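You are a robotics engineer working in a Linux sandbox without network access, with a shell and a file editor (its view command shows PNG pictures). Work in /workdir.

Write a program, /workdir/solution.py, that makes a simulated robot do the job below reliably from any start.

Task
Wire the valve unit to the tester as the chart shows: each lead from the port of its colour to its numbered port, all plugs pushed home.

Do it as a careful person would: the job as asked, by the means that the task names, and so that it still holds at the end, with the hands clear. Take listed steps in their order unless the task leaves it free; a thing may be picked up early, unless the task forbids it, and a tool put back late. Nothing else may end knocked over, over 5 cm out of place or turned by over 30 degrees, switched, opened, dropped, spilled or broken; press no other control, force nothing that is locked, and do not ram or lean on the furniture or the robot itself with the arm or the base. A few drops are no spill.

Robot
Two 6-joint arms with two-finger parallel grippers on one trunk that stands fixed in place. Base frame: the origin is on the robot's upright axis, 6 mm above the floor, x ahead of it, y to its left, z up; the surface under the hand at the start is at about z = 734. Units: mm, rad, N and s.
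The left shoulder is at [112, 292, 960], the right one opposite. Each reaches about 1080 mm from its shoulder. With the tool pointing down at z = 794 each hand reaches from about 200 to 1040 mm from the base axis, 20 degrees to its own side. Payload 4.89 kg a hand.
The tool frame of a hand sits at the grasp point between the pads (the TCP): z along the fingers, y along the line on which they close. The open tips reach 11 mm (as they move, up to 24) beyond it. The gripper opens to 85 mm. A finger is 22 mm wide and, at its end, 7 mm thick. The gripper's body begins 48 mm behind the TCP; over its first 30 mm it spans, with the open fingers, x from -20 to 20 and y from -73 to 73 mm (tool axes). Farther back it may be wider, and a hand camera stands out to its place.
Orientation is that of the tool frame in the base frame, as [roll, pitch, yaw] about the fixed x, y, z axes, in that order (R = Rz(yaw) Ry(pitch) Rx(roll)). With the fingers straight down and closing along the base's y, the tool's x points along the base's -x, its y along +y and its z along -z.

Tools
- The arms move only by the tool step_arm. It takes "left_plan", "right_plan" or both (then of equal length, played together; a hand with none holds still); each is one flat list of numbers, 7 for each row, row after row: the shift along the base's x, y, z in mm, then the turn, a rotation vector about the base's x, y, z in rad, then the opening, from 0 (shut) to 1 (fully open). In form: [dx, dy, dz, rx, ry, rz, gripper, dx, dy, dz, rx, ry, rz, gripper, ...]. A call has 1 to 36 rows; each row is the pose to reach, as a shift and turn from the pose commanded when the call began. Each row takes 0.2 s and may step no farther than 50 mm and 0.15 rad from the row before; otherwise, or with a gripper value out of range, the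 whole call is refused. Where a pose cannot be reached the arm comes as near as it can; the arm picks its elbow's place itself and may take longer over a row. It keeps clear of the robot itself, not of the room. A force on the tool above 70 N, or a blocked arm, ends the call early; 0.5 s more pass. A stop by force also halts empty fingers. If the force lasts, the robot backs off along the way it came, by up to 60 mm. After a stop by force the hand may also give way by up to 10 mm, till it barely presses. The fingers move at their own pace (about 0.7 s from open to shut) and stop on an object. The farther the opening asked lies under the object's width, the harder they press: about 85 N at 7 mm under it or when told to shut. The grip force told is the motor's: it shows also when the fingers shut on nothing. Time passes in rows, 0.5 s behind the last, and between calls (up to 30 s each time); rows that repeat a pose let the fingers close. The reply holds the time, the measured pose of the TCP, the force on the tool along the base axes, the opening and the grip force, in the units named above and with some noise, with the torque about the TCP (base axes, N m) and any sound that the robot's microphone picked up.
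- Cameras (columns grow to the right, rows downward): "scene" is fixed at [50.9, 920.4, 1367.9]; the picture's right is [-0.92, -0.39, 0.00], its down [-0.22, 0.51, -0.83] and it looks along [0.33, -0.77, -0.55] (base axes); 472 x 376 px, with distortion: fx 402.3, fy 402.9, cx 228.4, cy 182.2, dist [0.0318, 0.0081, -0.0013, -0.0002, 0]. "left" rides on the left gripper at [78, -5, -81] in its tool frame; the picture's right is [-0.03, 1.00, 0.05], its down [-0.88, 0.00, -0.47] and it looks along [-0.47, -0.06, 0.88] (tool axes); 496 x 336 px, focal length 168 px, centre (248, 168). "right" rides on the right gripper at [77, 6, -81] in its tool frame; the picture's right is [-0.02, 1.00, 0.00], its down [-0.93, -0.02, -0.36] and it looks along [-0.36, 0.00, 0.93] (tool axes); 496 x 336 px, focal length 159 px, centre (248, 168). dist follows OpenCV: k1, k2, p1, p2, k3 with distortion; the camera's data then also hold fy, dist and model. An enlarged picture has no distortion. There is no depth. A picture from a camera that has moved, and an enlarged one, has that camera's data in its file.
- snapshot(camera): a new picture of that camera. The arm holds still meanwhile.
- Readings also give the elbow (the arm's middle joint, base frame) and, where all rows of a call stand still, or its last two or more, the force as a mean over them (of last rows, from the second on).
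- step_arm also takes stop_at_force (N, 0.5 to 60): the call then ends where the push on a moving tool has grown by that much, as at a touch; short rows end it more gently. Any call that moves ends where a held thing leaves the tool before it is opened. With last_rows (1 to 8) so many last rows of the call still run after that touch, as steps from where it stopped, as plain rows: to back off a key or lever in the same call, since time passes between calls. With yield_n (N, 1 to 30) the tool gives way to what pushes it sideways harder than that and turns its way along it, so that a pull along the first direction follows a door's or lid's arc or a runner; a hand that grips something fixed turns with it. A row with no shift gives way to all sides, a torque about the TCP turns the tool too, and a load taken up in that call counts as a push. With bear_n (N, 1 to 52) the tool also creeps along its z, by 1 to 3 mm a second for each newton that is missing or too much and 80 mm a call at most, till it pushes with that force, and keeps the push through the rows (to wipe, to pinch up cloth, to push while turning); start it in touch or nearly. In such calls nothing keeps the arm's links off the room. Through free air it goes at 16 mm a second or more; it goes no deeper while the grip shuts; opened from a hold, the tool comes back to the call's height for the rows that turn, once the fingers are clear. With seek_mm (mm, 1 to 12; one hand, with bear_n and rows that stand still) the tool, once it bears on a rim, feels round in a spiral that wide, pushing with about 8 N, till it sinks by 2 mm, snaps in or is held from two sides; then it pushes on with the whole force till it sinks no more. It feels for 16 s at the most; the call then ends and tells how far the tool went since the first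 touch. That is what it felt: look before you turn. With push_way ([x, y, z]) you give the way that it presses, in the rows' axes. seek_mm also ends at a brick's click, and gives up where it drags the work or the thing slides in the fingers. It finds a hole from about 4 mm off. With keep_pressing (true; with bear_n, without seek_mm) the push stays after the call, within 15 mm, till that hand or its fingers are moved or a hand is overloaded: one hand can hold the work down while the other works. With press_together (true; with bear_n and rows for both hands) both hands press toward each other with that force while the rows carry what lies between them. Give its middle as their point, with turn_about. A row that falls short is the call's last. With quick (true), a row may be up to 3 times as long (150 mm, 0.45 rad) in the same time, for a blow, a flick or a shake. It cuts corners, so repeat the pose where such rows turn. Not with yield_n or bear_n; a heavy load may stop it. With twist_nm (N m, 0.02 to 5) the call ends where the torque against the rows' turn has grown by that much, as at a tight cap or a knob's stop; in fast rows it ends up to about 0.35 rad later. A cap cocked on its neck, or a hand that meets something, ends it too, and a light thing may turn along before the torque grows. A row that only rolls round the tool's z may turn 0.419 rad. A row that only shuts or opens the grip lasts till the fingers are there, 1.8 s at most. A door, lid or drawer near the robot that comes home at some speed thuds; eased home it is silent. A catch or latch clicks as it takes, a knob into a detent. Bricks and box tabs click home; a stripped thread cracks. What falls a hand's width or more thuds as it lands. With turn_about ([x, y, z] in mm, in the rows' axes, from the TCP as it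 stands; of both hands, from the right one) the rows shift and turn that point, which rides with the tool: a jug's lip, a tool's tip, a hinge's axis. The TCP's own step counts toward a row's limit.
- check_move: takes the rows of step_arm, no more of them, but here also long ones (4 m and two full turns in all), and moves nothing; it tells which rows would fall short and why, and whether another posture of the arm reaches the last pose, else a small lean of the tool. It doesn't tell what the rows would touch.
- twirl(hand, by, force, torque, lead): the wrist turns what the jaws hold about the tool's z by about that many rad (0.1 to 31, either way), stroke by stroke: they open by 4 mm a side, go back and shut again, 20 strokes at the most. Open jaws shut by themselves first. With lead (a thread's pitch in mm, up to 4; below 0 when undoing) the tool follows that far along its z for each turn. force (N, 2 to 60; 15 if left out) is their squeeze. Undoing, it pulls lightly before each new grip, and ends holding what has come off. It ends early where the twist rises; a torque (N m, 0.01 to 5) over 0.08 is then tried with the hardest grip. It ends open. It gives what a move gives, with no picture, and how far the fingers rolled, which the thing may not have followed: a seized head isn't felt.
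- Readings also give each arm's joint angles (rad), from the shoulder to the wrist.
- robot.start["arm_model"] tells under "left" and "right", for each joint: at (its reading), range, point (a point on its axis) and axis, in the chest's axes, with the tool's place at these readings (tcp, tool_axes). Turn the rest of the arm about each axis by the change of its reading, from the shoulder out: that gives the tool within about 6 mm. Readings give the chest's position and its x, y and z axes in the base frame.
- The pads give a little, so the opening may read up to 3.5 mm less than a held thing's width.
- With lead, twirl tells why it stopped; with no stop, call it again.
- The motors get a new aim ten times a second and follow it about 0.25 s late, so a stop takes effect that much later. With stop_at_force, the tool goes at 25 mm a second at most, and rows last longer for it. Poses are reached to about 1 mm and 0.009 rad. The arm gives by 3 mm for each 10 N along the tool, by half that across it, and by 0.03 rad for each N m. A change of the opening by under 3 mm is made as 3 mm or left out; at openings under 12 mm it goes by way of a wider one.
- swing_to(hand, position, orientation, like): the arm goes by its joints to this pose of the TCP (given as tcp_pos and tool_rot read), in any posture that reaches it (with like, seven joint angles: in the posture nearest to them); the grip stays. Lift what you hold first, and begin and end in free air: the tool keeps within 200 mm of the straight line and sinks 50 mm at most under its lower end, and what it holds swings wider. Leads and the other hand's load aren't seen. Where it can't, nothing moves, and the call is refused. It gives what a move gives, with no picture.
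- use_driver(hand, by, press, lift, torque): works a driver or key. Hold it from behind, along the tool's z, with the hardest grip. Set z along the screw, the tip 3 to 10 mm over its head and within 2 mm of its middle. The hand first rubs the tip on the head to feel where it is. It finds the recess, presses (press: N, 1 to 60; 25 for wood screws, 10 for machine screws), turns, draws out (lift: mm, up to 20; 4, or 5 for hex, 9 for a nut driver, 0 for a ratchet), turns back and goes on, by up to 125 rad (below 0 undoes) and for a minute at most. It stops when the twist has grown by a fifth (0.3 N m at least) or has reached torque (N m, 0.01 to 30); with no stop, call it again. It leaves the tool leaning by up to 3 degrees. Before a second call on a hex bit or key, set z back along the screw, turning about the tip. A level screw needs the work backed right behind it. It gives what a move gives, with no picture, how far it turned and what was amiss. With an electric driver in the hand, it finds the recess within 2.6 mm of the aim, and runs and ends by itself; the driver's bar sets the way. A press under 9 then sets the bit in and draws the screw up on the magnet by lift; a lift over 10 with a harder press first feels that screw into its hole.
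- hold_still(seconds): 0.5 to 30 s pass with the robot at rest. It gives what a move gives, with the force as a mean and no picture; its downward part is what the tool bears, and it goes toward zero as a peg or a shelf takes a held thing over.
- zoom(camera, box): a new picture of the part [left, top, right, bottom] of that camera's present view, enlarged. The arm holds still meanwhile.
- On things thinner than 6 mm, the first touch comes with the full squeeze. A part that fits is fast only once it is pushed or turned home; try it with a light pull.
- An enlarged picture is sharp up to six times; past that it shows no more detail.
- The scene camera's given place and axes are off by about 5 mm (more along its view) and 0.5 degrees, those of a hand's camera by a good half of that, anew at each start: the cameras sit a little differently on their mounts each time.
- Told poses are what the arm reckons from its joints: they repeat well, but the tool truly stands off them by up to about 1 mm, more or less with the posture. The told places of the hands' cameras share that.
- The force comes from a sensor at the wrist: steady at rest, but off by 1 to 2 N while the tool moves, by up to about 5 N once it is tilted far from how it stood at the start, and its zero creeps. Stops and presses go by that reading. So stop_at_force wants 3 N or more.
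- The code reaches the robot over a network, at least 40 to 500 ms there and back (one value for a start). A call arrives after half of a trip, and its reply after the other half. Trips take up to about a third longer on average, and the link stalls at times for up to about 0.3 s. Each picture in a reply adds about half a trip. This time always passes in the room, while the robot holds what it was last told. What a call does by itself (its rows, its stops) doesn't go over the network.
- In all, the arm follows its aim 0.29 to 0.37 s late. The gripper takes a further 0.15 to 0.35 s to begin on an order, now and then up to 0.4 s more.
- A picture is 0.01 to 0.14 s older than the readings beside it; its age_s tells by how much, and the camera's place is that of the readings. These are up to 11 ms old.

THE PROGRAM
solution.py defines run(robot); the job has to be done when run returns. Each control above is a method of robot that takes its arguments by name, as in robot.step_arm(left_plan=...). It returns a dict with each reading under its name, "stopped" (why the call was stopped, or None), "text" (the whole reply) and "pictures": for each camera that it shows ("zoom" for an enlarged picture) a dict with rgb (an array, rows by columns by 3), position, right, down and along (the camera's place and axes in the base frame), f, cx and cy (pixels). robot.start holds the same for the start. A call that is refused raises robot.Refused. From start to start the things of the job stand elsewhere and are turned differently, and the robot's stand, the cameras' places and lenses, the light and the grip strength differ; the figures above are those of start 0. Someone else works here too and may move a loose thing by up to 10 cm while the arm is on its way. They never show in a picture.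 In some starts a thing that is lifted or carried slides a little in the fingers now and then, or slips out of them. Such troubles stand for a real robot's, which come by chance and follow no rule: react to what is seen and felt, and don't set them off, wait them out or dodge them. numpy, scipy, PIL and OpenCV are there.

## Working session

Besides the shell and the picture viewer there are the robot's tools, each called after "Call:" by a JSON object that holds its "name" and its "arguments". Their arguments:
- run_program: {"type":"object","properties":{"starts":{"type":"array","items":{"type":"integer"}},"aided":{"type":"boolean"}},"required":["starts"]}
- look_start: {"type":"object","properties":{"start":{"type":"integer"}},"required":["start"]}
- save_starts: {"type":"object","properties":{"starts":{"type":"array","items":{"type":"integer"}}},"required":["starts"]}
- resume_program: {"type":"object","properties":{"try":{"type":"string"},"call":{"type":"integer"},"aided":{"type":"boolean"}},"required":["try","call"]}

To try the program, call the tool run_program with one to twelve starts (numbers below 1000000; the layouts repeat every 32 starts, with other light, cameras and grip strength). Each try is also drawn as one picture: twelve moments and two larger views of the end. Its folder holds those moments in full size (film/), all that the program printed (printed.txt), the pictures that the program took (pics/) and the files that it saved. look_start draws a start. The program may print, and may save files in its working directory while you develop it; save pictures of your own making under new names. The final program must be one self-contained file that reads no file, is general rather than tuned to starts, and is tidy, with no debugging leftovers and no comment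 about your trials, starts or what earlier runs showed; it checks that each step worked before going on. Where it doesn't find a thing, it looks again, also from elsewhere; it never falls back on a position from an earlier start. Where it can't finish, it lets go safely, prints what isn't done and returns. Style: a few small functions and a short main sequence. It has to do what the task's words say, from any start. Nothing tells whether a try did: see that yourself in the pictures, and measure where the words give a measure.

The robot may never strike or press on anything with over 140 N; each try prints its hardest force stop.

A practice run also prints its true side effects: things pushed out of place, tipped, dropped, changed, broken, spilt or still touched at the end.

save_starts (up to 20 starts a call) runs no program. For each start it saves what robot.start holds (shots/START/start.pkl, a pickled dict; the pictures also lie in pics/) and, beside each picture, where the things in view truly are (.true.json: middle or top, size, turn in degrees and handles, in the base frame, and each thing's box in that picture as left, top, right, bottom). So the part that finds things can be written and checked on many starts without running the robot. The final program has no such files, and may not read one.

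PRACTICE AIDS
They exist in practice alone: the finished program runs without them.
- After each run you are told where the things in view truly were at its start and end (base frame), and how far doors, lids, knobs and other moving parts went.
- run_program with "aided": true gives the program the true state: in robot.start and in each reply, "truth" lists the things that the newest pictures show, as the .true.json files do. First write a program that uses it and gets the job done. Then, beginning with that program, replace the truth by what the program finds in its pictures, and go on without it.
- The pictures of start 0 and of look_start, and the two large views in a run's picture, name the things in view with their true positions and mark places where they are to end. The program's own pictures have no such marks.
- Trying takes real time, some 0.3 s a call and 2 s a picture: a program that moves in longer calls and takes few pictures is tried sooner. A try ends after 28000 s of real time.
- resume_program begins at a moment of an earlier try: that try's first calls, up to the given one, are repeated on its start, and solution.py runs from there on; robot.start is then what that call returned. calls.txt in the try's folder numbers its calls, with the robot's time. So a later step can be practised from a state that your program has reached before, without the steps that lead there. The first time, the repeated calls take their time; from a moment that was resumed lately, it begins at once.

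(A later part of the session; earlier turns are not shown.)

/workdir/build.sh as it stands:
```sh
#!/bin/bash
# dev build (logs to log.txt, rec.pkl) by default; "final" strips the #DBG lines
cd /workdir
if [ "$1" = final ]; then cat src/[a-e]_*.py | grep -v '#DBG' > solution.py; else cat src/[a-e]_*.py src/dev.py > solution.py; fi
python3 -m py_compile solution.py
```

```bash
cd /workdir && ./build.sh final && wc -l solution.py && awk 'length>120{print FILENAME": "FNR}' solution.py; grep -n "DBG\|_keep\|open(" solution.py; sed -n 1,420p solution.py
```

```text
1071 solution.py
"""Wires the valve unit to the tester as the chart shows. Units: mm, rad, N."""
import functools
import itertools
from collections import Counter, namedtuple

import cv2
import numpy as np
from scipy import ndimage
from scipy.optimize import least_squares, minimize
from scipy.signal import find_peaks
from scipy.spatial.transform import Rotation

UP = np.array([0.0, 0.0, 1.0])
FINGERS_DOWN = np.diag([-1.0, 1.0, -1.0])
HUES = {"red": 0, "yellow": 48, "green": 138, "blue": 224, "purple": 280, "teal": 186}
LEADS = ("red", "yellow", "green", "blue", "purple")
BENCH_GUESS = 740.0     # only aims the first pictures; the height is measured after that
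TRAVEL = 140.0          # TCP height over the bench that clears units and plugs
TIPS = 24.5             # fingertips beyond the TCP when nearly shut
WRIST = 275.0           # from the fingertips up to the wrist
WRIST_OFFSET = 133.0    # of the wrist from the arm's plane
NEAREST = 272.0         # how near the wrist may come to the arm's column
GIVE = 0.36             # of the hand under a push, in mm for each newton
PROUD = 0.65            # how far a plug may stand out from its row and still count as home
EDGE = 325.0            # about how far the bench top reaches in front of the units
PLAIN = 0.77            # how well a plug in plain sight matches its outline, at least
MOST_TRIES = 12         # goes at one port
SOCKET_RADII = (3.4, 7.0, 9.7)
HALF_LENGTH, HALF_WIDTH, PIN, CORD = 15.0, 7.5, 9.0, 4.5    # a plug's body, its pin, the cord's thickness
SIGNS = np.array(list(itertools.product((-1, 1), repeat=3)))
# The edges of a plug's left half as seen from above and behind: nose, top, boot, cord and ribs.
PLUG_EDGES = [[(12, 0, 7.5), (12, 4.5, 7.5), (12, 7.5, 4.5)], [(12, 4.5, 7.5), (-12, 4.5, 7.5), (-15, 4.5, 4.5)],
              [(-15, 0, 5.25), (-15, 2.6, 4.55), (-15, 4.55, 2.6), (-15, 5.25, 0), (-27, 3, 0)],
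              [(-27, 0, 2.1), (-27, 1.5, 1.5), (-27, 2.1, 0)],
              *([(x, 4.8, 7.6), (x, 6.6, 7.6)] for x in (-10.2, -9.3, -6.1, -5.2, -2.05, -1.15, 2.05, 2.95))]
# Solid blocks (from, to) round a unit's middle port: into the unit, leftward, up from the bench.
BLOCKS = {"tester": [((0, -136, 0), (115, 136, 91)), ((30, -158, 0), (80, 158, 20))],
          "valve unit": [((0, -118, 0), (60, 118, 70)), ((18, -120, 0), (60, 120, 90)),
                         ((2, -128, 0), (65, 128, 36)), ((-10, -147, 0), (75, 147, 7))]}
# Ways to take hold: the hand's roll, the fingertips' height over the bench, their play on each side.
HOLDS = ((0, 1.5, 5), (0, 1.5, 3), (0, 5.5, 4), (0, 8.5, 3), (0.25, 6, 3), (-0.25, 6, 3))

Plug = namedtuple("Plug", "colour place yaw score")
Grasp = namedtuple("Grasp", "cost place angles opening along ready")


class Failed(Exception):
    """A step did not work out."""


# ---------------------------------------------------------------- geometry

def unit(v):
    return v / np.linalg.norm(v)


def wrap(angle):
    return (angle + np.pi) % (2 * np.pi) - np.pi


def heading(yaw):
    return np.array([np.cos(yaw), np.sin(yaw), 0.0])


def attitude(yaw, pitch=0.0, roll=0.0):
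    """Columns: forward, left and up of a thing with this yaw, nose-up pitch and roll."""
    return Rotation.from_euler("ZYX", [yaw, -pitch, roll]).as_matrix()


def box(middle, yaw, reach):
    """The corners of an upright box."""
    return middle + (SIGNS * reach) @ attitude(yaw).T


def triangulate(eyes, points):
    """The point nearest to the sight lines from eyes through points."""
    across = [np.eye(3) - np.outer(unit(p - e), unit(p - e)) for e, p in zip(eyes, points)]
    return np.linalg.solve(sum(across), sum(m @ e for m, e in zip(across, eyes)))


def even_row(points):
    """The evenly spaced row nearest to the ordered points, and their misfit in steps."""
    index = np.arange(len(points))
    step, first = np.polyfit(index, np.array(points), 1)
    row = first + np.outer(index, step)
    return row, np.linalg.norm(row - points, axis=1).max() / max(np.linalg.norm(step), 1e-6)


# ---------------------------------------------------------------- pictures

def colour_mask(rgb, name, saturation=0.33, rivals=()):
    """Where the picture is coloured, and nearer in hue to this colour than to any other or rival."""
    hue, sat, value = cv2.split(cv2.cvtColor(rgb, cv2.COLOR_RGB2HSV))
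    off = np.abs((hue[..., None] - [*HUES.values(), *rivals] + 180) % 360 - 180)
    return (off.argmin(-1) == list(HUES).index(name)) & (sat > saturation) & (sat * value > 0.06)


def edge_field(rgb, blur):
    """For each pixel a complex number: the edge's strength (0 to 1) at twice the angle of its normal."""
    smooth = cv2.GaussianBlur(np.sqrt(rgb), (0, 0), blur)
    edges = ((np.gradient(smooth, axis=0) + 1j * np.gradient(smooth, axis=1)) ** 2).sum(-1)
    return edges / (np.abs(edges) + 0.25 * np.percentile(np.abs(edges), 90) + 1e-9)


class View:
    """A white-balanced picture with its camera: eye, and axes (rows: right, down, along)."""

    def __init__(self, picture, gains, shift, turn):
        self.rgb = (picture["rgb"] * gains / 255).astype(np.float32)
        told = np.array([picture["right"], picture["down"], picture["along"]])
        self.eye = picture["position"] + shift @ told
        self.axes = Rotation.from_rotvec(turn).as_matrix() @ told
        self.f, self.centre = picture["f"], np.array([picture["cx"], picture["cy"]]) - 0.5

    def project(self, points):
        q = (points - self.eye) @ self.axes.T
        return self.centre + self.f * q[..., :2] / np.maximum(q[..., 2:], 1.0)


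class Sheet:
    """A view redrawn true to scale on a plane: rows run along u and columns along v."""

    def __init__(self, view, middle, u, v, reach, grain):
        self.u, self.v, self.grain = u, v, grain
        a, b = (np.arange(-r, r + grain / 2, grain) for r in reach)
        self.points = middle + a[:, None, None] * u + b[None, :, None] * v
        self.rgb = cv2.remap(view.rgb, view.project(self.points).astype(np.float32), None, cv2.INTER_LINEAR)

    def point(self, row, column):
        return self.points[0, 0] + self.grain * (row * self.u + column * self.v)

    def sample(self, image, points, outside=0.0):
        at = (points - self.points[0, 0]) @ np.array([self.u, self.v]).T / self.grain
        return ndimage.map_coordinates(image.astype(np.float32), np.moveaxis(at, -1, 0), order=1, cval=outside)

    def thick_parts(self, mask, thickness):
        size = int(thickness / self.grain) | 1
        disc = cv2.getStructuringElement(cv2.MORPH_ELLIPSE, (size, size))
        return cv2.morphologyEx(mask.astype(np.uint8), cv2.MORPH_OPEN, disc)

    def bridged(self, mask, width):
        """The mask with its gaps up to this width filled."""
        return self.thick_parts(~mask, width) == 0

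    def blobs(self, mask, least, most, thickness=0.0):
        """Middles of the patches with an area in this range, largest first, thin parts left out."""
        _, _, stats, middles = cv2.connectedComponentsWithStats(self.thick_parts(mask, thickness))
        areas = stats[:, cv2.CC_STAT_AREA] * self.grain ** 2
        return [self.point(*middles[i, ::-1]) for i in np.argsort(-areas) if i and least < areas[i] < most]


def level_sheet(view, middle, yaw, reach, grain):
    return Sheet(view, middle, heading(yaw), heading(yaw + np.pi / 2), reach, grain)


# ---------------------------------------------------------------- one arm with its camera

class Hand:
    """Keeps the commanded pose (aim, angles, opening), the last reply and the camera's corrections."""

    def __init__(self, robot, side):
        self.robot, self.side, self.reply, self.heard = robot, side, robot.start, ""
        self.sign = 1 if side == "left" else -1
        self.aim, self.angles, self.opening = self.read("tcp_pos"), self.read_angles(), 85.0
        self.column = np.add(robot.start["arm_model"][side]["point"][0], robot.start["chest position"])
        picture = robot.start["pictures"][side]
        frame = attitude(*self.angles)
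        self.lens = (picture["position"] - self.aim) @ frame
        self.lens_axes = np.array([picture["right"], picture["down"], picture["along"]]) @ frame
        self.f, self.size = picture["f"], np.array(picture["rgb"].shape[1::-1])
        self.shift, self.turn, self.gains = np.zeros(3), np.zeros(3), np.ones(3)

    def call(self, control, **arguments):
        try:
            return getattr(self.robot, control)(**arguments)
        except self.robot.Refused as refusal:
            raise Failed(f"{control} was refused ({refusal})") from refusal

    def read(self, name):
        return np.array(self.reply[f"{self.side}_{name}"], float)

    def nearest_yaw(self, yaw, place):
        """The heading nearest to this one that the wrist can turn to at a place."""
        dx, dy, _ = place - self.column
        arm = np.arctan2(dy, dx) + self.sign * np.arcsin(WRIST_OFFSET / max(self.radius(place), NEAREST))
        return arm + np.clip(wrap(yaw - arm), -2.97, 2.97)

    def read_angles(self):
        frame = Rotation.from_euler("xyz", self.read("tool_rot")).as_matrix() @ FINGERS_DOWN
        yaw, pitch, roll = Rotation.from_matrix(frame).as_euler("ZYX")
        arm = -self.sign * self.read("joint angles")[0]
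        return np.array([arm + wrap(yaw - arm), -pitch, roll])

    def plan(self, poses):
        back = attitude(*self.angles).T
        rows = [[*(p[:3] - self.aim), *Rotation.from_matrix(attitude(*p[3:]) @ back).as_rotvec(), self.opening / 85]
                for p in poses]
        return {f"{self.side}_plan": np.ravel(rows).tolist()}

    def move(self, place=None, angles=None, opening=None, step=40.0, rest=1, **options):
        """Goes straight to a pose (angles: yaw, pitch, roll). False if it was stopped or fell short."""
        self.opening = self.opening if opening is None else opening
        start = np.r_[self.aim, self.angles]
        goal = np.r_[self.aim if place is None else place, self.angles if angles is None else angles]
        count = int(max(np.linalg.norm((goal - start)[:3]) / step, np.abs(goal - start)[3:].sum() / 0.14)) + 1
        poses = list(np.linspace(start, goal, count + 1)[1:]) + [goal] * rest
        self.heard = ""
        for first in range(0, len(poses), 22):
            part = poses[first:first + 22]
            self.reply = self.call("step_arm", **self.plan(part), **options)
            self.heard += self.reply.get("heard", "")
            self.aim, self.angles = part[-1][:3], part[-1][3:]
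            off = self.read("tcp_pos") - self.aim
            loaded = np.linalg.norm(self.read("ft_force")) > 4
            short = "out of reach" in self.reply["text"] or (np.linalg.norm(off) > 4 and not loaded)
            if self.reply["stopped"] or short:
                self.aim, self.angles = self.read("tcp_pos"), self.read_angles()
                return False
            if not loaded:
                self.aim = self.aim + 0.25 * off
                self.angles = self.angles + 0.25 * (self.read_angles() - self.angles)
        return True

    def reaches(self, places, angles):
        poses = [np.r_[place, angles] for place in places]
        return "short by" not in self.call("check_move", **self.plan(poses))["text"]

    def radius(self, points):
        """The distance from the column that the arm stands on."""
        return np.linalg.norm((points - self.column)[..., :2], axis=-1)

    def hover(self, place, angles):
        """Opens the hand and takes it as near to a place over the bench as the arm's column allows."""
        outward = (place - self.column) * (1, 1, 0) * max(0.0, 240 / self.radius(place) - 1)
        self.move(place + outward, angles, 85, rest=2)

    def grip(self, opening):
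        """Sets the jaws and gives the gap that they came to."""
        self.move(opening=opening)
        return float(self.read("finger_gap"))

    def peer(self, point, distance, angles, slant=0.4):
        """Brings the camera this far from a point, seen at a slant from the fingers' direction."""
        sight = distance * np.array([np.sin(slant), 0.0, -np.cos(slant)])
        return self.move(point - attitude(*angles) @ (self.lens + sight), angles, rest=2)

    def look(self, points=None):
        """A picture enlarged so that it just holds the points."""
        low, high = np.zeros(2), self.size
        if points is not None:
            q = ((points - self.read("tcp_pos")) @ attitude(*self.read_angles()) - self.lens) @ self.lens_axes.T
            pixels = np.clip(self.size / 2 + self.f * q[:, :2] / np.maximum(q[:, 2:], 1.0), 0, self.size)
            half = self.size / 2 * np.clip((np.ptp(pixels, axis=0) / self.size).max(), 1 / 6, 1)
            middle = np.clip((pixels.min(0) + pixels.max(0)) / 2, half, self.size - half)
            low, high = middle - half, middle + half
        reply = self.call("zoom", camera=self.side, box=[int(round(x)) for x in (*low, *high)])
        return View(reply["pictures"]["zoom"], self.gains, self.shift, self.turn)

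    def balance_white(self, rgb):
        """Takes the prevailing tone of a picture, that of the bench, as grey from now on."""
        pixels = rgb[rgb.min(-1) > 0.15]
        self.gains = self.gains / np.median(pixels / pixels.mean(1, keepdims=True), axis=0)


# ---------------------------------------------------------------- the units and the chart

def row_yaw(row):
    """The heading into a unit whose row runs from left to right."""
    along = row[0] - row[-1]
    return np.arctan2(-along[0], along[1])


def best_row(choices, direction, limit):
    """Of some sets of five points, the most even row: its order along the direction, and its points."""
    rows = []
    for points in map(np.array, choices):
        order = np.argsort(points @ direction)
        rows.append((even_row(points[order])[1], order, points[order]))
    misfit, order, points = min(rows, key=lambda row: row[0], default=(np.inf, None, None))
    return (order, points) if misfit < limit else None


def spot_tester(hand):
    """Roughly where the middle of the teal tester is."""
    home = hand.aim
    hand.balance_white(hand.look().rgb[:hand.size[1] // 2])
    for shift in ((0, 0, 0), (-80, 120, 0), (60, -60, 0), (-150, 0, 0)):
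        hand.move(home + shift, (0, 0.2, 0))
        sheet = level_sheet(hand.look(), np.array([700.0, 250.0, BENCH_GUESS + 80]), 0.0, (450, 600), 3.0)
        teal = ndimage.binary_closing(colour_mask(sheet.rgb, "teal", 0.16), iterations=3)
        found = sheet.blobs(ndimage.binary_fill_holes(teal), 10000, 80000, 25)
        if found:
            return found[0]
    raise Failed("the tester was not found")


def see_labels(sheet):
    """The white number labels on the tester's top."""
    teal = colour_mask(sheet.rgb, "teal", 0.14)
    if not teal.any():
        return None
    white = ndimage.binary_fill_holes(teal) & ~teal & (sheet.rgb.min(-1) > np.median(sheet.rgb[teal].max(-1)))
    labels = sheet.blobs(ndimage.binary_fill_holes(ndimage.binary_closing(white, iterations=3)), 350, 1300, 12)
    return best_row(itertools.combinations(labels[:10], 5), -sheet.v, 0.1)


def see_caps(sheet):
    """The coloured caps on the valve unit, told apart from its orange connectors."""
    caps = [sheet.blobs(colour_mask(sheet.rgb, colour, 0.24, rivals=(28,)), 200, 1000, 12)[:4] for colour in LEADS]
    return best_row(itertools.product(*caps), -sheet.v, 0.2)


def locate_row(hand, middle, yaw, see):
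    """Places a row of five marks on top of a unit from two sides. Gives their order and points."""
    eyes, rows = [], []
    for ahead, aside in ((0, 60), (0, -60), (-50, 0), (30, 130), (30, -130), (-80, 80)):
        hand.peer(middle + attitude(yaw) @ (ahead, aside, 0), 260, (yaw, 0, 0), slant=0.3)
        view = hand.look(box(middle, yaw, (90, 190, 0)))
        found = see(level_sheet(view, middle, yaw, (110, 220), 1.0))
        if found:
            eyes.append(view.eye)
            rows.append(found[1])
        if len(rows) == 2:
            return found[0], np.array([triangulate(eyes, pair) for pair in zip(*rows)])
    raise Failed("the marks on a unit were not found")


def see_socket(view, near, yaw, search=10.0):
    """The middle of the concentric rings of a socket near a point on a unit's face, or None."""
    sheet = Sheet(view, near, UP, heading(yaw + np.pi / 2), (search + 12, search + 12), 0.25)
    edges = edge_field(sheet.rgb, 1.0)
    offsets = np.arange(-12, 12.1, 0.25)
    offsets = offsets[:, None] + 1j * offsets
    rings = sum(np.exp(-2 * (np.abs(offsets) - r) ** 2) / r for r in SOCKET_RADII)
    kernel = rings * np.exp(2j * np.angle(offsets)) / rings.sum()
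    score = sum(cv2.matchTemplate(part(edges).astype(np.float32), part(kernel).astype(np.float32), cv2.TM_CCORR)
                for part in (np.real, np.imag))
    if score.max() < 0.25:
        return None
    return sheet.point(*np.add(ndimage.center_of_mass(np.maximum(score - 0.85 * score.max(), 0)), 48))


def fit_sockets(sightings, guess):
    """The sockets' places and the error of the camera's mount (shift, turn) that best explain the sightings."""
    def misses(x):
        shift, turn, ports = x[:3], Rotation.from_rotvec(x[3:6]).as_matrix(), x[6:].reshape(-1, 3)
        off = [np.cross(turn @ (view.axes @ (ports[i] - view.eye) - shift), unit(view.axes @ (seen - view.eye)))
               for view, i, seen in sightings]
        return np.r_[np.ravel(off) / 0.2, shift / 3.0, x[3:6] / 0.005]

    fit = least_squares(misses, np.r_[np.zeros(6), guess.ravel()], loss="soft_l1", x_scale="jac")
    return fit.x[6:].reshape(-1, 3), fit.x[:3], fit.x[3:6], 0.2 * np.percentile(np.abs(fit.fun), 90)


def measure_ports(hand, guess):
    """Looks at a row of sockets with the hand turned many ways; that also corrects its camera's mount."""
    yaw, sightings = row_yaw(guess), []
    turns = ((0, 0.35, 0), (0.7, 0.35, 0), (-0.7, 0.35, 0), (0, 0.3, 0.4), (0, 0.3, -0.4))
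    looks = [(range(5), 225, 0.47, turn) for turn in turns] + [([i], 185, 0.7, (0, 0, 0)) for i in (0, 4)]
    for farther in (0, 25):
        for which, distance, slant, turn in looks:
            middle = guess[which].mean(0)
            hand.peer(middle, distance + farther, np.add(turn, (yaw, 0, 0)), slant)
            view = hand.look(box(middle, yaw, (0, 24 * len(which), 25)))
            seen = [(view, i, see_socket(view, guess[i], yaw)) for i in which]
            sightings += [s for s in seen if s[2] is not None]
        if np.bincount([s[1] for s in sightings], minlength=5).min() >= 4:
            ports, shift, turn, miss = fit_sockets(sightings, guess)
            row, misfit = even_row(ports)
            if miss < 0.6 and misfit < 0.02:
                hand.shift, hand.turn = shift, turn
                return row
    raise Failed("the sockets of a unit could not be measured")


def see_chart(sheet):
    """The colours from the top down, as most upright cuts meet them in five evenly spaced lines, or None."""
    tints = [np.ptp(sheet.rgb, axis=-1) * colour_mask(sheet.rgb, colour, 0.15) for colour in LEADS]
    tints = ndimage.gaussian_filter(tints, np.divide((0, 5, 6), sheet.grain))
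    votes = Counter()
    for cut in np.moveaxis(tints, 2, 0)[::2]:
        lines = [find_peaks(tint, prominence=0.03)[0][:5, None] for tint in cut]
        found = best_row(itertools.product(*lines), [-1], 0.13)
        if found and np.ptp(found[1]) * sheet.grain > 80:
            votes[tuple(LEADS[i] for i in found[0])] += 1
    return next((order for order, count in votes.most_common(1) if count >= max(10, 0.7 * sum(votes.values()))), None)


def read_chart(hand, middle, yaw):
    """The leads' colours in rows 1 to 5 of the chart behind the units, once two looks agree on them."""
    frame, face, readings = attitude(yaw), attitude(yaw, 1.05), []
    looks = ((-60, 40, 1.0), (-160, 20, 1.0), (40, 20, 1.0), (-100, 0, 0.8), (-220, 0, 0.8), (20, 0, 0.8))
    for aside, back, tilt in looks:
        hand.move(middle + frame @ (-back, aside, 250), (yaw, tilt, 0), rest=2)
        order = see_chart(Sheet(hand.look(), middle + frame @ (250, 0, 130), face[:, 0], face[:, 1], (220, 450), 2.0))
        if order and order in readings:
            return order
        readings.append(order)
    raise Failed("the chart could not be read")


class Port:
    """A socket: its unit, the hand that serves it, the lead it takes, its mouth and the heading into it."""

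    def __init__(self, owner, hand, colour, place, yaw):
        self.owner, self.hand, self.colour, self.place, self.yaw = owner, hand, colour, place, yaw
        self.home, self.tries, self.misses, self.dice = False, 0, 0, np.random.default_rng(0)

    def luck(self):
        """A random extra cost that leads to another hold after a miss."""
        return self.dice.uniform(0, 30 * self.misses)


class Bench:
    """The work place. Its middle is on the bench top between the units, in line with their faces."""

    def __init__(self, robot):
        self.hands = left, right = Hand(robot, "left"), Hand(robot, "right")
        for hand in self.hands:
            hand.balance_white(hand.look().rgb[:hand.size[1] // 2])
```

```bash
cd /workdir && sed -n 420,760p solution.py
```

```text
            hand.balance_white(hand.look().rgb[:hand.size[1] // 2])
        _, labels = locate_row(left, spot_tester(left), 0.0, see_labels)
        tester = measure_ports(left, labels + attitude(row_yaw(labels)) @ (-20, 0, -31))
        self.yaw = row_yaw(tester)
        self.frame = attitude(self.yaw)
        self.middle = tester[-1] + self.frame @ (0, -70, -56)
        self.park(left)
        order, caps = locate_row(right, tester[-1] + self.frame @ (35, -240, 25), self.yaw, see_caps)
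        valve = measure_ports(right, np.c_[(caps - 34 * heading(row_yaw(caps)))[:, :2], tester[:, 2]])
        chart = read_chart(right, (tester[-1] + valve[0]) / 2, self.yaw)
        self.park(right)
        self.rows = {"tester": tester, "valve unit": valve}
        self.ports = [Port("tester", left, colour, place, self.yaw) for colour, place in zip(chart, tester)]
        self.ports += [Port("valve unit", right, LEADS[i], place, row_yaw(valve)) for i, place in zip(order, valve)]
        self.top = {hand: self.middle[2] for hand in self.hands}
        self.sheets, self.plugs = {}, []

    def local(self, points):
        return (points - self.middle) @ self.frame

    def park(self, hand, back=150, out=300):
        if hand.aim[2] < self.middle[2] + TRAVEL - 10:
            hand.move(np.r_[hand.aim[:2], self.middle[2] + TRAVEL], rest=0)
        hand.hover(self.middle + self.frame @ (-back, hand.sign * out, 300), (self.yaw, -0.08, 0))

    def make_way(self, hand, points):
        """Parks the other hand farther out if this one has to go near its side."""
        across = max(-hand.sign * self.local(point)[1] for point in points)
        if across > -60:
            self.park(self.hands[hand is self.hands[0]], out=min(400 + across, 650))

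    def room(self, points):
        """How far each point is from the units and from the plugs that sit in them."""
        gaps = []
        for owner, row in self.rows.items():
            frame, foot = attitude(row_yaw(row)), np.r_[row[2, :2], self.middle[2]]
            taken = [(p.place - foot) @ frame for p in self.ports if p.home and p.owner == owner]
            at = (points - foot) @ frame
            for low, high in BLOCKS[owner] + [(p - (60, 8, 14), p + (0, 8, 8)) for p in taken]:
                gaps.append(np.linalg.norm(at - np.clip(at, low, high), axis=-1))
        return np.min(gaps, axis=0)


# ---------------------------------------------------------------- finding plugs

def other_leads(rgb, colour, saturation):
    return np.any([colour_mask(rgb, other, saturation) for other in LEADS if other != colour], axis=0)


def dark_mask(rgb):
    value = rgb.max(-1)
    return (value > 0) & (value < 0.5 * np.percentile(value, 80)) & (np.ptp(rgb, axis=-1) < 0.1)


def match_plug(view, colour, near, grain):
    """Matches a plug's top view (coloured body, black boot, then cord) near a point."""
    sheet = level_sheet(view, near, 0.0, (60, 60), grain)
    own, dark = (mask.astype(np.float32) for mask in (colour_mask(sheet.rgb, colour), dark_mask(sheet.rgb)))
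    offsets = np.arange(-40, 40 + grain / 2, grain)
    offsets = offsets[:, None] + 1j * offsets

    def match(yaw):
        turned = offsets * np.exp(-1j * yaw)

        def patch(start, end, half):
            inside = np.minimum.reduce([turned.real - start, end - turned.real, half - np.abs(turned.imag)])
            return np.clip(0.5 + inside / 4, 0, 1).astype(np.float32)

        body = patch(-HALF_LENGTH, HALF_LENGTH, HALF_WIDTH)
        coloured = 1.6 * body - 0.6 * patch(-HALF_LENGTH - 7, HALF_LENGTH + 7, HALF_WIDTH + 5) + patch(-39, -30, 3)
        boot = patch(-28, -16, 3.5)
        score = cv2.matchTemplate(own, coloured, cv2.TM_CCORR) + cv2.matchTemplate(dark, boot, cv2.TM_CCORR)
        at = np.unravel_index(score.argmax(), score.shape)
        return Plug(colour, sheet.point(*np.add(at, len(offsets) // 2)), yaw, score.max() / body.sum())

    rough = max(map(match, np.radians(np.arange(-180, 180, 12))), key=lambda plug: plug.score)
    return max(map(match, rough.yaw + np.radians(np.arange(-8, 9, 2))), key=lambda plug: plug.score)


def see_plugs(bench, view, sheet, colour):
    """The loose plugs of a colour on a sheet of the bench top, leaving out where the units hide it."""
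    plugs, own = [], colour_mask(sheet.rgb, colour)
    crossing = sheet.bridged(own, 10) & (np.ptp(sheet.rgb, axis=-1) > 0.25 * sheet.rgb.max(-1))    # cords over a plug
    for near in sheet.blobs(own | crossing, 70, 4000, 8):
        if bench.room(np.linspace(near + 2 * UP, view.eye, 150)).min() > 0 and bench.local(near)[0] < 120:
            plugs.append(match_plug(view, colour, near, sheet.grain))
    return [plug for plug in plugs if plug.score > 0.45]


def survey(bench, back=150, out=300):
    """Each hand looks over its half of the bench; notes the loose plugs."""
    plugs = []
    for hand in bench.hands:
        bench.park(hand, back, out)
    for hand in bench.hands:
        middle = bench.middle + bench.frame @ (-back - 10, hand.sign * (out - 30), HALF_WIDTH)
        view = hand.look(box(middle, bench.yaw, (200, 290, 0)))
        bench.sheets[hand] = sheet = level_sheet(view, middle, bench.yaw, (240, 310), 1.0)
        hand.balance_white(level_sheet(view, middle, bench.yaw, (120, 200), 4.0).rgb)
        plugs += [plug for colour in LEADS for plug in see_plugs(bench, view, sheet, colour)]
    bench.plugs = []
    for plug in sorted(plugs, key=lambda plug: -plug.score):
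        same = [p for p in bench.plugs if p.colour == plug.colour]
        wanted = sum(port.colour == plug.colour and not port.home for port in bench.ports)
        if len(same) < wanted and all(np.linalg.norm(p.place - plug.place) > 25 for p in same):
            bench.plugs.append(plug)


def other_end(bench, plug):
    """Where the lead's other plug is, if that is known."""
    ends = [port.place for port in bench.ports if port.home and port.colour == plug.colour]
    ends = ends or [p.place for p in bench.plugs if p.colour == plug.colour]
    return max(ends, key=lambda end: np.linalg.norm(end - plug.place), default=plug.place)


def see_cord(bench, sheet, colour):
    """The points of a lead on the bench top in front of the units."""
    points = sheet.points[colour_mask(sheet.rgb, colour)]
    return points[np.abs(bench.local(points)[:, 0] + EDGE / 2) < EDGE / 2]


def guess_plug(bench, port):
    """Stands in for a plug that is out of sight: the point of its cord farthest from the lead's other end."""
    guess = Plug(port.colour, port.place, 0.0, 0.0)
    cord = np.vstack([see_cord(bench, sheet, port.colour) for sheet in bench.sheets.values()])
    end = other_end(bench, guess)
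    return guess._replace(place=max(cord, key=lambda point: np.linalg.norm(point - end), default=port.place))


def cover_risk(bench, port, plug):
    """How likely (0 to 1) the cord from a port comes to lie on a loose plug: it curves toward the other unit."""
    ahead, aside, _ = bench.local(plug.place)
    inboard = -50 < port.hand.sign * aside < abs(bench.local(port.place)[1]) + 20
    return inboard * np.interp(ahead, (-230, -200, -170), (0, 0.15, 1))


def choose_next(bench):
    """The port and plug to join next: plugs under the ports first, then so that cords drag and cover least."""
    def cost(pair):
        port, plug = pair
        end, (ahead, aside, _) = other_end(bench, plug), bench.local(plug.place)
        covered = sum(cover_risk(bench, port, p) for p in bench.plugs if p.colour != plug.colour)
        drag = max(0.0, np.linalg.norm(end - port.place) - 500)
        urgent = bench.room(plug.place + 48 * UP) < 66 and abs(aside) < 310 and port.tries < 6
        doubt = 150 * (port.tries // 2) + 3000 * (plug.score < PLAIN)
        risky = bench.local(end)[0] < min(ahead, 60 - EDGE)    # the end that is near the edge goes first
        return 900 * covered + 2 * drag - ahead + max(0.0, abs(aside) - 280) - 2000 * urgent + 4000 * risky + doubt

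    pairs = []
    for port in (port for port in bench.ports if not port.home and port.tries < MOST_TRIES):
        plugs = [plug for plug in bench.plugs if plug.colour == port.colour]
        if plugs:
            plug = max(plugs, key=lambda p: port.hand.sign * bench.local(p.place)[1])
            unseen = sum(p.colour == port.colour and not p.home for p in bench.ports) > len(plugs)
            if not unseen or port.hand.sign * bench.local(plug.place)[1] > 0:
                pairs.append((port, plug))
    return min(pairs, key=cost, default=None)


def look_close(bench, hand, plug):
    """Finds the plug again from above it, or else from a side, following it if it has been moved."""
    sides = [0, 50, -50]
    for _ in range(5):
        yaw = hand.nearest_yaw(plug.yaw, plug.place)
        hand.hover(np.r_[(plug.place + attitude(yaw) @ (40, sides[0], 0))[:2], bench.top[hand] + TRAVEL], (yaw, 0, 0))
        view = hand.look(box(plug.place - 35 * heading(yaw), yaw, (100, 110, 0)))
        sheet = level_sheet(view, plug.place, yaw, (160, 160), 0.5)
        found = see_plugs(bench, view, sheet, plug.colour)
        if found:
            before, plug = plug, max(found, key=lambda p: p.score - np.linalg.norm(p.place - plug.place) / 200)
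            if np.linalg.norm(plug.place - before.place) < 20 and np.cos(plug.yaw - before.yaw) > 0.8:
                return plug, sheet
        elif sides.pop(0) < 0:
            break
    raise Failed("the plug is no longer where it was seen")


def plug_edges():
    """Points on the edges of a plug, and the edges' directions there."""
    lines = [np.array(line) * (1, side, 1) for line in PLUG_EDGES for side in (1, -1)]
    pieces = [(a, b, int(np.linalg.norm(b - a) / 0.9) + 1) for line in lines for a, b in zip(line, line[1:])]
    return np.moveaxis([(a + (b - a) * (i + 0.5) / n, unit(b - a)) for a, b, n in pieces for i in range(n)], 1, 0)


def match_edges(view, edges, middle, frame, shifts):
    """How well a plug at this middle and attitude, moved by each of the shifts, fits the edges in a view."""
    points, directions = plug_edges() @ frame.T
    slant = np.angle((view.project(middle + points + directions) - view.project(middle + points)) @ (1, 1j))
    pixels = view.project(middle + points + shifts[..., None, :])
    seen = ndimage.map_coordinates(edges, (pixels[..., 1], pixels[..., 0]), order=1)
    return (seen * np.exp(2j * slant)).real.mean(-1)


def see_held(hand, expected):
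    """The held plug's middle from the TCP (forward, left, up) and its pitch."""
    frame = attitude(*hand.read_angles())
    view = hand.look(box(hand.read("tcp_pos") + frame @ (expected - (7, 0, 0)), hand.angles[0], (27, 12, 9)))
    middle = view.eye - hand.shift @ view.axes + frame @ (expected - hand.lens)
    edges, ways = edge_field(view.rgb, 1.2), np.array([(1, 0, 0), (0, 1, 0), unit(expected - hand.lens)])

    def match(shifts, pitch):
        return match_edges(view, edges, middle, frame @ attitude(0, pitch), shifts @ ways @ frame.T)

    shifts = np.array(list(itertools.product(np.arange(-12, 8, 0.4), np.arange(-1.6, 1.7, 0.4), (-5, 0, 5, 10))))
    pitches = np.arange(-0.4, 0.41, 0.04)
    i, j = divmod(np.argmax([match(shifts, pitch) for pitch in pitches]), len(shifts))
    corners = np.r_[shifts[j], pitches[i]] + np.eye(5, 4) * (0.3, 0.3, 2, 0.03)
    fit = minimize(lambda x: -match(x[:3], x[3]), corners[-1],
                   method="Nelder-Mead", options={"initial_simplex": corners})
    if -fit.fun < 0.5:
        raise Failed("the plug does not sit square in the fingers")
    return expected + fit.x[:3] @ ways, fit.x[3]


def see_seated(view, port):
    """How far the plug in a port stands out from home, or None if no plug of its colour is in it."""
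    frame = attitude(port.yaw)
    seat = port.place - HALF_LENGTH * frame[:, 0]
    shifts = np.array(list(itertools.product(np.arange(-PIN - 2, 2, 0.25), np.arange(-1.5, 1.6, 0.25), [0])))
    scores = match_edges(view, edge_field(view.rgb, 0.7), seat, frame, shifts @ frame.T)
    coloured = colour_mask(level_sheet(view, seat + frame @ (-4, 0, 5), port.yaw, (7, 3), 1.0).rgb, port.colour).mean()
    return -shifts[scores.argmax(), 0] if coloured > 0.5 and (port.home or scores.max() > 0.3) else None


# ---------------------------------------------------------------- picking up

def gripper_points(opening):
    """Points on the outside of the gripper and its camera, from between the fingertips."""
    heights = np.arange(0, 131, 5.0)
    half = opening / 2
    wide = np.interp(heights, (0, 12, 38, 50, 70, 93, 110), (half + 8, half + 13, half + 14, half + 31, 55, 66, 50))
    deep = np.interp(heights, (0, 35, 40, 70, 93, 110), (11, 11, 14, 18, 20, 38))
    body = [np.c_[a * deep, b * wide, heights] for a in (-1, 0, 1) for b in np.linspace(-1, 1, 9)]
    return np.vstack(body + [box(np.array([-78, 0, 112]), 0.0, (20, 22, 18))])


def height_map(bench, plug, sheet):
    """How high the things round a plug stand over the bench, and where other leads lie."""
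    near = np.abs((sheet.points - plug.place) @ attitude(plug.yaw) + (2, 0, 0))
    others = other_leads(sheet.rgb, plug.colour, 0.3)
    own = colour_mask(sheet.rgb, plug.colour) | (dark_mask(sheet.rgb) & (bench.room(sheet.points) > 25))
    things = (others | (own & ~(near < (20, 9, 9)).all(-1))) & (bench.local(sheet.points)[..., 0] > -EDGE)
    tall = sheet.thick_parts(things, 8) > 0
    if (others & (near < (26, 5, 9)).all(-1)).sum() * sheet.grain ** 2 > 12:    # a cord lies across the plug
        tall |= others
    for other in bench.plugs:
        if other.colour != plug.colour:
            tall |= np.linalg.norm(sheet.points - other.place - (HALF_LENGTH + 4) * heading(other.yaw), axis=-1) < 7
    return np.where(tall, 2 * HALF_WIDTH, CORD * things), others


def fits(bench, hand, tips, angles, opening):
    """Whether the hand, with its fingertips here, keeps clear of the units and of its own arm's column."""
    frame = attitude(*angles)
    return (hand.radius(tips + WRIST * frame[:, 2]) > NEAREST
            and bench.room(tips + gripper_points(opening) @ frame.T).min() > 1.5)


def poses_over(bench, hand, point, yaw, roll, height, opening):
    """The TCP's places and angles that have room with the fingertips at this height over a point."""
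    for pitch in (0, 0.3, -0.3, 0.6, -0.6):
        angles, lift = (hand.nearest_yaw(yaw, point), pitch, roll), 11 * np.sin(pitch)
        tips = np.r_[point[:2], bench.top[hand] + height + abs(lift)] + lift * heading(yaw)
        if fits(bench, hand, tips, angles, opening):
            yield tips + TIPS * attitude(*angles)[:, 2], angles


def best_in_reach(hand, grasps):
    for grasp in sorted(grasps, key=lambda grasp: grasp.cost)[:40]:
        above = grasp.place + (TRAVEL - TIPS) * attitude(*grasp.angles)[:, 2]
        if hand.reaches([above, grasp.place], grasp.angles):
            return grasp
    return None


def plan_grasp(bench, hand, plug, sheet, luck):
    """The best hold on a plug: one that is ready for plugging in if there is room, else any to draw it out by."""
    heights, others = height_map(bench, plug, sheet)
    grasps = []
    for along, (roll, height, play) in itertools.product((-3, 0, -7, 5, -11, 10, -15, 15), HOLDS):
        point, opening = plug.place + along * heading(plug.yaw), 2 * (HALF_WIDTH + play)
        x, y = np.meshgrid(np.arange(-12.5, 13), np.arange(-opening / 2 - 9, opening / 2 + 9.5))
        under = point + np.dstack([x, y, 0 * x]) @ attitude(plug.yaw).T
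        in_way = sheet.sample(heights, under) > height + y * np.sin(roll) - 0.5
        in_way &= (np.abs(y) > HALF_WIDTH + 2.5) | (sheet.sample(others, under) > 0.5)
        for place, angles in poses_over(bench, hand, point, plug.yaw, roll, height, opening):
            ready = -8 < along < 1 and angles[1:] == (0, 0) and height < 7
            cost = in_way.sum() + 0.3 * abs(along + 3) + 2 * height - play + 20 * abs(roll) + 15 * abs(angles[1])
            grasps.append(Grasp(cost + 12 * (not ready) + luck(), place, angles, opening, along, ready))
    return best_in_reach(hand, grasps)


def plan_tug(bench, hand, plug, luck):
    """The best hold on a bare, straight stretch of a plug's cord, as near to the plug as there is room."""
    grasps = []
    for sheet in bench.sheets.values():
        cord = see_cord(bench, sheet, plug.colour)
        clear = ndimage.distance_transform_edt(~other_leads(sheet.rgb, plug.colour, 0.18)) * sheet.grain
        for near in cord[::25]:
            stretch = cord[np.linalg.norm(cord - near, axis=1) < 16]
            line = (((stretch - stretch.mean(0)) @ (1, 1j, 0)) ** 2).mean()
            cost = 0.2 * np.linalg.norm(near - plug.place) - 4 * min(sheet.sample(clear, stretch).min(), 18)
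            for yaw in np.angle(line) / 2 + np.array([0, np.pi]) if abs(line) > 65 else ():
                for place, angles in poses_over(bench, hand, stretch.mean(0), yaw, 0, 0.5, 22):
                    turn = 15 * abs(angles[1]) + abs(angles[0] - hand.angles[0])
                    grasps.append(Grasp(cost + turn + luck(), place, angles, 22, 0, False))
    return best_in_reach(hand, grasps)


def plan_press(bench, hand, plug, luck):
    """The best way to set the shut fingertips on a plug: flat if there is room, else by their lowest edge."""
    leans = (0, 0.2, -0.2, 0.4, -0.4, 0.6, -0.6)
    poses = [(*pose, 0) for pose in itertools.product((0, np.pi / 2, -np.pi / 2), leans, leans)]
    presses = []
    for along, (yaw, pitch, roll, back) in itertools.product((0, -9, 9), poses + [(0, 0, 0, i) for i in range(1, 15)]):
        angles = (bench.yaw + yaw, pitch, roll)
        frame = attitude(*angles)
        touch = plug.place + along * heading(plug.yaw) + HALF_WIDTH * UP
        tips = touch + frame @ (11 * np.sign(pitch) - back, 7 * np.sign(roll), 0)
        if fits(bench, hand, tips, angles, 0):
            cost = abs(along) + 5 * abs(yaw) + 60 * (abs(pitch) + abs(roll)) + 0.7 * back + luck()
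            presses.append(Grasp(cost, tips + TIPS * frame[:, 2], angles, 0, along, False))
    return best_in_reach(hand, presses)


def approach(hand, grasp):
    axis = attitude(*grasp.angles)[:, 2]
    hand.move(grasp.place + (TRAVEL - TIPS) * axis, grasp.angles, grasp.opening, rest=0)
    hand.move(grasp.place + 30 * axis, grasp.angles, step=25, rest=0)
    if not hand.move(grasp.place, grasp.angles, step=3, stop_at_force=6):
        if np.linalg.norm(hand.aim - grasp.place) > 4.5:
            raise Failed("the fingers met something on the way down")
        hand.move(hand.aim + 1.2 * UP)


def take(hand, grasp, width=2 * HALF_WIDTH):
    approach(hand, grasp)
    gap = hand.grip(0)
    if not width - 4 < gap < width + 2.5:
        raise Failed("the fingers did not get a clean hold")
```

```bash
cd /workdir && sed -n 760,1075p solution.py; grep "passed its limit" runs/037_start87/log.txt; ls runs/037_start87; cat runs/037_start87/calls.txt | sed -n 70,76p | cut -c1-600
```

```text
def free_spot(bench, hand, near, plug=None):
    """A clear place on the bench near a point, with room for the hand and within reach of a plug's cord."""
    sheet = bench.sheets[bench.hands[int(bench.local(near)[1] < 0)]]
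    leads = other_leads(sheet.rgb, plug and plug.colour, 0.18)
    points, clear = sheet.points[::5, ::5], ndimage.distance_transform_edt(~leads)[::5, ::5] * sheet.grain
    ahead, aside, _ = np.moveaxis(bench.local(points), -1, 0)
    way = np.linalg.norm(points - near, axis=-1)
    cost = way - 10 * np.minimum(clear, 42) - 10 * np.minimum(bench.room(points + 48 * UP), 85)
    cost += 1e4 * ((ahead > -40) | (ahead < -240) | (np.abs(aside) > 460) | (hand.radius(points) < NEAREST + 35))
    if plug:
        end = other_end(bench, plug)
        drag = np.linalg.norm(points - end, axis=-1) - max(500, np.linalg.norm(near - end))
        cost += 30 * np.maximum(0, drag) + 1e3 * (way < 40)
    return points.reshape(-1, 3)[cost.argmin()]


def feel_bench(bench, hand):
    """The bench's height by a touch with the fingertips; touches elsewhere too if the cameras tell another."""
    heights = []
    for ahead, aside in ((-130, 280), (-80, 420), (-220, 150)):
        spot = free_spot(bench, hand, bench.middle + bench.frame @ (ahead, hand.sign * aside, 0))
        spot = np.r_[spot[:2], bench.top[hand] + TIPS]
        hand.move(spot + 120 * UP, (bench.yaw, 0, 0), 15, rest=0)
        hand.move(spot + 12 * UP, rest=0)
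        hand.move(spot - 10 * UP, step=1.2, stop_at_force=5)
        if hand.reply["stopped"]:
            heights.append(hand.read("tcp_pos")[2] - TIPS)
            if abs(heights[-1] - bench.top[hand]) < 2.5:
                break
        hand.move(spot + 120 * UP, rest=0)
    if not heights:
        raise Failed("the bench top was not felt")
    return min(heights)


def carry(hand, place, angles=None):
    """Moves what is held, minding the pull on its cord."""
    if not hand.move(place, angles, step=20, stop_at_force=10) and hand.reply["stopped"]:
        raise Failed("the lead caught or slipped on the way")


def lay_down(bench, hand, place, yaw, pitch=0.0):
    """Lowers what is held until it meets the bench, and lets go."""
    hand.move(np.r_[place[:2], hand.aim[2]], (yaw, pitch, 0), step=20, stop_at_force=10, rest=0)
    height = TIPS * np.cos(pitch) + 11 * abs(np.sin(pitch)) + 2.5
    hand.move(np.r_[hand.aim[:2], bench.top[hand] + height], step=4, stop_at_force=4)
    hand.grip(float(hand.read("finger_gap")) + 12)


def draw_out(bench, hand, grasp, place):
    """Takes what is held to a place, low over the bench, and leaves it there."""
    carry(hand, hand.aim + 20 * attitude(*grasp.angles)[:, 2])
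    carry(hand, np.r_[place[:2], hand.aim[2]])
    lay_down(bench, hand, place, *grasp.angles[:2])


def tug_out(bench, port, plug):
    """Draws a plug toward the open bench by its cord. False if there is no room to take the cord."""
    hand, tug = port.hand, plan_tug(bench, port.hand, plug, port.luck)
    if not tug:
        return False
    held, (ahead, aside, _) = bench.local(tug.place)[1], bench.local(plug.place)
    place = bench.middle + bench.frame @ (-140, held + np.clip(held - aside, -80, 80), 60)
    bench.make_way(hand, [tug.place, place])
    take(hand, tug, CORD)
    if ahead < 5 - EDGE:    # the plug may hang far down
        carry(hand, bench.middle + bench.frame @ (-90, held, 310))
        carry(hand, place)
    draw_out(bench, hand, tug, place)
    return True


def slide_out(bench, port, plug):
    """Sets the fingertips on a plug and slides it toward a clear place. False if there is no room for that."""
    hand, press = port.hand, plan_press(bench, port.hand, plug, port.luck)
    if not press:
        return False
    way, out = free_spot(bench, hand, plug.place, plug) - plug.place, -heading(bench.yaw)
    ways = [way * min(1.0, 80 / np.linalg.norm(way))]
    if press.angles[1:] == (0, 0) and (press.place - plug.place - press.along * heading(plug.yaw)) @ out > 7.5:
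        # Pressed at its edge, a plug slides only lengthwise.
        ways = [length * (0.26 * out - heading(plug.yaw)) for length in (50, 25)]
    tips = press.place - TIPS * attitude(*press.angles)[:, 2]
    clear = [way for way in ways
             if all(fits(bench, hand, point, press.angles, 0) for point in np.linspace(tips, tips + way, 12))]
    approach(hand, press)
    pressing = {"bear_n": 6, "keep_pressing": True, "push_way": [0, 0, -1]}
    hand.move(rest=5, **pressing)
    hand.move(hand.aim + (clear[0] if clear else 60 * out), step=2, **pressing)
    sunk = press.place[2] - hand.read("tcp_pos")[2]
    hand.move(hand.aim + 70 * attitude(*press.angles)[:, 2], rest=0)
    if sunk > HALF_WIDTH:
        raise Failed("the fingertips slid off the plug")
    return True


# ---------------------------------------------------------------- plugging in

def line_up(hand, port, expected):
    """Looks at the held plug; gives the TCP's place and angles that put its pin's tip at the socket's mouth."""
    middle, pitch = see_held(hand, expected)
    if not (-2 < middle[0] < 13 and middle[2] > -TIPS - 2 and abs(pitch) < 0.2):
        raise Failed("the plug has slid in the fingers")
    angles = (port.yaw, 0.02 - pitch, 0)
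    return port.place - attitude(*angles) @ (middle + attitude(0, pitch) @ (HALF_LENGTH + PIN, 0, 0)), angles


def ease_off(hand, way):
    """Backs off until the hand no longer pushes this way."""
    hand.move(hand.aim + GIVE * min(0.0, hand.read("ft_force") @ way) * way)


def push_home(hand, port, mouth, angles, patient):
    """Pushes harder and harder until the plug snaps in and bottoms; gives up early if the pin does not enter."""
    way, heard = heading(port.yaw), hand.heard

    def push(force):
        hand.move(mouth + (PIN + 2 + GIVE * force) * way, angles, step=1.6, stop_at_force=force)
        if hand.read("finger_gap") < 8:
            raise Failed("the plug slipped out of the fingers")
        return (hand.read("tcp_pos") - mouth) @ way

    for force in (24, 36, 48, 58):
        depth = push(force)
        heard += hand.heard
        snapped, slid = "snap" in heard and depth > PIN - 3, depth > PIN + 3
        if snapped or slid:
            break
        if depth < (2.0 if patient else 2.5) and (force > 24 or not patient):
            return False
    if snapped:
        push(force)    # the snap comes a little before the bottom
    ease_off(hand, way)
    return snapped or (push_by_shoulder(hand, port) if slid else depth > PIN - 1)


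def push_by_shoulder(hand, port):
    """For fingers that slide along a plug: if its pin is in, they go round its boot and push from there."""
    way, angles = heading(port.yaw), (port.yaw, 0.03, 0)
    out = see_seated(hand.look(box(port.place - 25 * way, port.yaw, (45, 15, 9))), port)
    if out is None or out > PIN - 2.5:
        return False
    home = port.place - (2 * HALF_LENGTH + 12) * way + (TIPS - 9) * UP
    hand.grip(27)
    for lift in (2.0, 0.5, 3.5):    # the hand sinks a little under a push
        hand.move(home - (out + 3) * way, angles, step=4)
        hand.grip(CORD + 1.5)
        hand.move(home + (4 + GIVE * 55) * way + lift * UP, angles, step=1.6, stop_at_force=55)
        seated = "snap" in hand.heard or (hand.read("tcp_pos") - home) @ way > -1
        ease_off(hand, way)
        hand.grip(27)
        if seated:
            return True
    raise Failed("the plug went only part of the way in")


def plug_in(hand, port, expected):
    way = heading(port.yaw)
    before = port.place - 48 * way - expected[2] * UP
    carry(hand, hand.aim + 30 * UP)
    lift = before + 30 * UP
    carry(hand, np.r_[hand.aim[:2], lift[2]] + min(0.0, (before - hand.aim) @ way - 45) * way)
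    carry(hand, lift - 45 * way, (port.yaw, 0, 0))
    carry(hand, lift - 20 * way)
    for feeling in (False, True, True):
        hand.move(lift - 20 * way, rest=2)
        mouth, angles = line_up(hand, port, expected)
        carry(hand, mouth - 12 * way + 25 * UP, angles)
        carry(hand, mouth - (4 if feeling else 8) * way)
        if feeling:
            hand.move(bear_n=14, seek_mm=5, push_way=way.tolist(), rest=2)
            tip = hand.read("tcp_pos") + attitude(*hand.read_angles()) @ ((port.place - mouth) @ attitude(*angles))
            mouth = mouth + (tip - port.place) - ((tip - port.place) @ way) * way
        if push_home(hand, port, mouth, angles, feeling):
            hand.grip(27)
            return
        hand.move(mouth - 15 * way, step=2)
        carry(hand, lift)
    raise Failed("the plug did not go home")


def connect(bench, port, plug):
    """Plugs a port, or first brings the plug to where it can be taken well."""
    hand = port.hand
    bench.make_way(hand, [plug.place])
    plug, sheet = look_close(bench, hand, plug)
    grasp = plan_grasp(bench, hand, plug, sheet, port.luck)
    if not grasp or (grasp.cost > 45 and port.tries % 3):
        remedies = (tug_out, slide_out) if port.misses % 2 else (slide_out, tug_out)
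        if any(remedy(bench, port, plug) for remedy in remedies):
            return
    if not grasp:
        raise Failed("there is no room to take hold of the plug")
    take(hand, grasp)
    if grasp.ready:
        port.misses = 0
        plug_in(hand, port, np.array([-grasp.along, 0, bench.top[hand] + HALF_WIDTH - hand.read("tcp_pos")[2]]))
        port.home = True
    else:
        draw_out(bench, hand, grasp, grasp.place + free_spot(bench, hand, plug.place, plug) - plug.place)


def let_go(bench, hand, plug):
    """After a mishap: puts down whatever the fingers still hold."""
    if hand.opening == 0 and hand.read("finger_gap") > 0.6 and hand.aim[2] > bench.top[hand] + TIPS + 12:
        here = np.r_[hand.aim[:2], plug.place[2]]
        lay_down(bench, hand, free_spot(bench, hand, here, plug), hand.angles[0])
    elif hand.opening == 0:
        hand.grip(float(hand.read("finger_gap")) + 12)
    hand.move(hand.aim + 50 * attitude(*hand.angles)[:, 2], rest=0)


def reseat(bench, port, out):
    """Pushes home a plug that stands this far out of its socket; if it jams, draws it out and plugs it in anew."""
    hand, way, angles, held = port.hand, heading(port.yaw), (port.yaw, 0, 0), np.array([3, 0, 6 - TIPS])
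    mouth = port.place - attitude(port.yaw) @ held - (PIN + HALF_LENGTH) * way
    try:
        take(hand, Grasp(0, mouth + (PIN - out) * way, angles, 27, -held[0], True))
        if push_home(hand, port, mouth, angles, True):
            hand.grip(27)
        else:
            hand.move(mouth - 25 * way, angles, step=1.6)
            plug_in(hand, port, held)
        port.home = True
    except Failed as trouble:
        print(f"The {port.colour} plug in the {port.owner} is loose: {trouble}.")
        let_go(bench, hand, Plug(port.colour, np.r_[port.place[:2], bench.top[hand] + HALF_WIDTH], port.yaw, 0))
    bench.park(hand)


def inspect(bench):
    """Looks down on both rows of ports and reseats loose plugs. Gives the ports whose plug was not seen home."""
    amiss = []
    for owner, row in bench.rows.items():
        ports = [port for port in bench.ports if port.owner == owner]
        hand, yaw = ports[0].hand, ports[0].yaw
        hand.peer(row[2] - HALF_LENGTH * heading(yaw), 190, (yaw, 0, 0), slant=0.05)
        view = hand.look(box(row[2] - HALF_LENGTH * heading(yaw), yaw, (50, 125, 0)))
        outs = [see_seated(view, port) for port in ports]
        usual = min(0.0, np.median([out or 0.0 for out in outs]))
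        for port, out in zip(ports, outs):
            port.home = out is not None and out < usual + PROUD
            if not port.home:
                amiss.append(port)
                if out is not None:
                    reseat(bench, port, out)
        bench.park(hand)
    return amiss


# ---------------------------------------------------------------- the job

def set_up(robot):
    """Finds the ports, reads the chart and feels the bench's height."""
    bench = Bench(robot)
    survey(bench)
    bench.top = {hand: feel_bench(bench, hand) for hand in bench.hands}
    return bench


def attempt(action, bench, port, plug):
    """One go at a port; the hand ends empty and parked, however it went."""
    port.tries += 1
    try:
        action(bench, port, plug)
        port.misses = 0
    except Failed as trouble:
        print(f"The {port.colour} plug for the {port.owner} needs another go: {trouble}.")
        port.misses += 1
        let_go(bench, port.hand, plug)
    bench.park(port.hand)


def wire_up(bench):
    """Plugs in lead ends until none that is wanted can be found."""
    while not all(port.home for port in bench.ports):
        for back, out in ((150, 300), (90, 220), (230, 380)):
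            survey(bench, back, out)
            pair = choose_next(bench)
            if pair:
                attempt(connect, bench, *pair)
                break
        else:
            return


def fetch_lost(bench):
    """Draws plugs that are hidden or hang over the bench's edge back by their cords."""
    for port in (port for port in bench.ports if not port.home):
        survey(bench)
        if not any(plug.colour == port.colour and plug.score > PLAIN for plug in bench.plugs):
            attempt(tug_out, bench, port, guess_plug(bench, port))
            port.tries = min(port.tries, MOST_TRIES // 2)


def run(robot):
    not_done = "all five leads"
    try:
        bench = set_up(robot)
        for _ in range(4):
            wire_up(bench)
            amiss = inspect(bench)
            if not amiss:
                print("All five leads are wired as the chart shows.")
                return
            not_done = ", ".join(f"the {port.colour} plug at the {port.owner}" for port in amiss)
            fetch_lost(bench)
    except Failed as trouble:
        print(f"Stopped: {trouble}.")
    print(f"Not seen plugged home: {not_done}.")
  #72 F 112.0 r [579.7, -197.8, 784.9] [-3.142, -0.002, 3.032] [-0.1, 0.2, 0.6] 0.0 24.7 stopped in row 16 (right hand): the force on the tool passed its limit at 70 N (the readin {'stops so far': '1, the hardest at 70 N'}
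calls.txt
film
film.png
log.txt
pics
printed.txt
rec.pkl
solution.py
state122.pkl
state147.pkl
state172.pkl
state197.pkl
state222.pkl
state247.pkl
state272.pkl
state297.pkl
state322.pkl
state64.pkl
state79.pkl
state97.pkl
70 106.2 s step_arm
71 108.2 s step_arm
72 112.0 s step_arm
73 113.2 s step_arm
74 114.2 s step_arm
75 116.5 s step_arm
76 117.9 s step_arm
```

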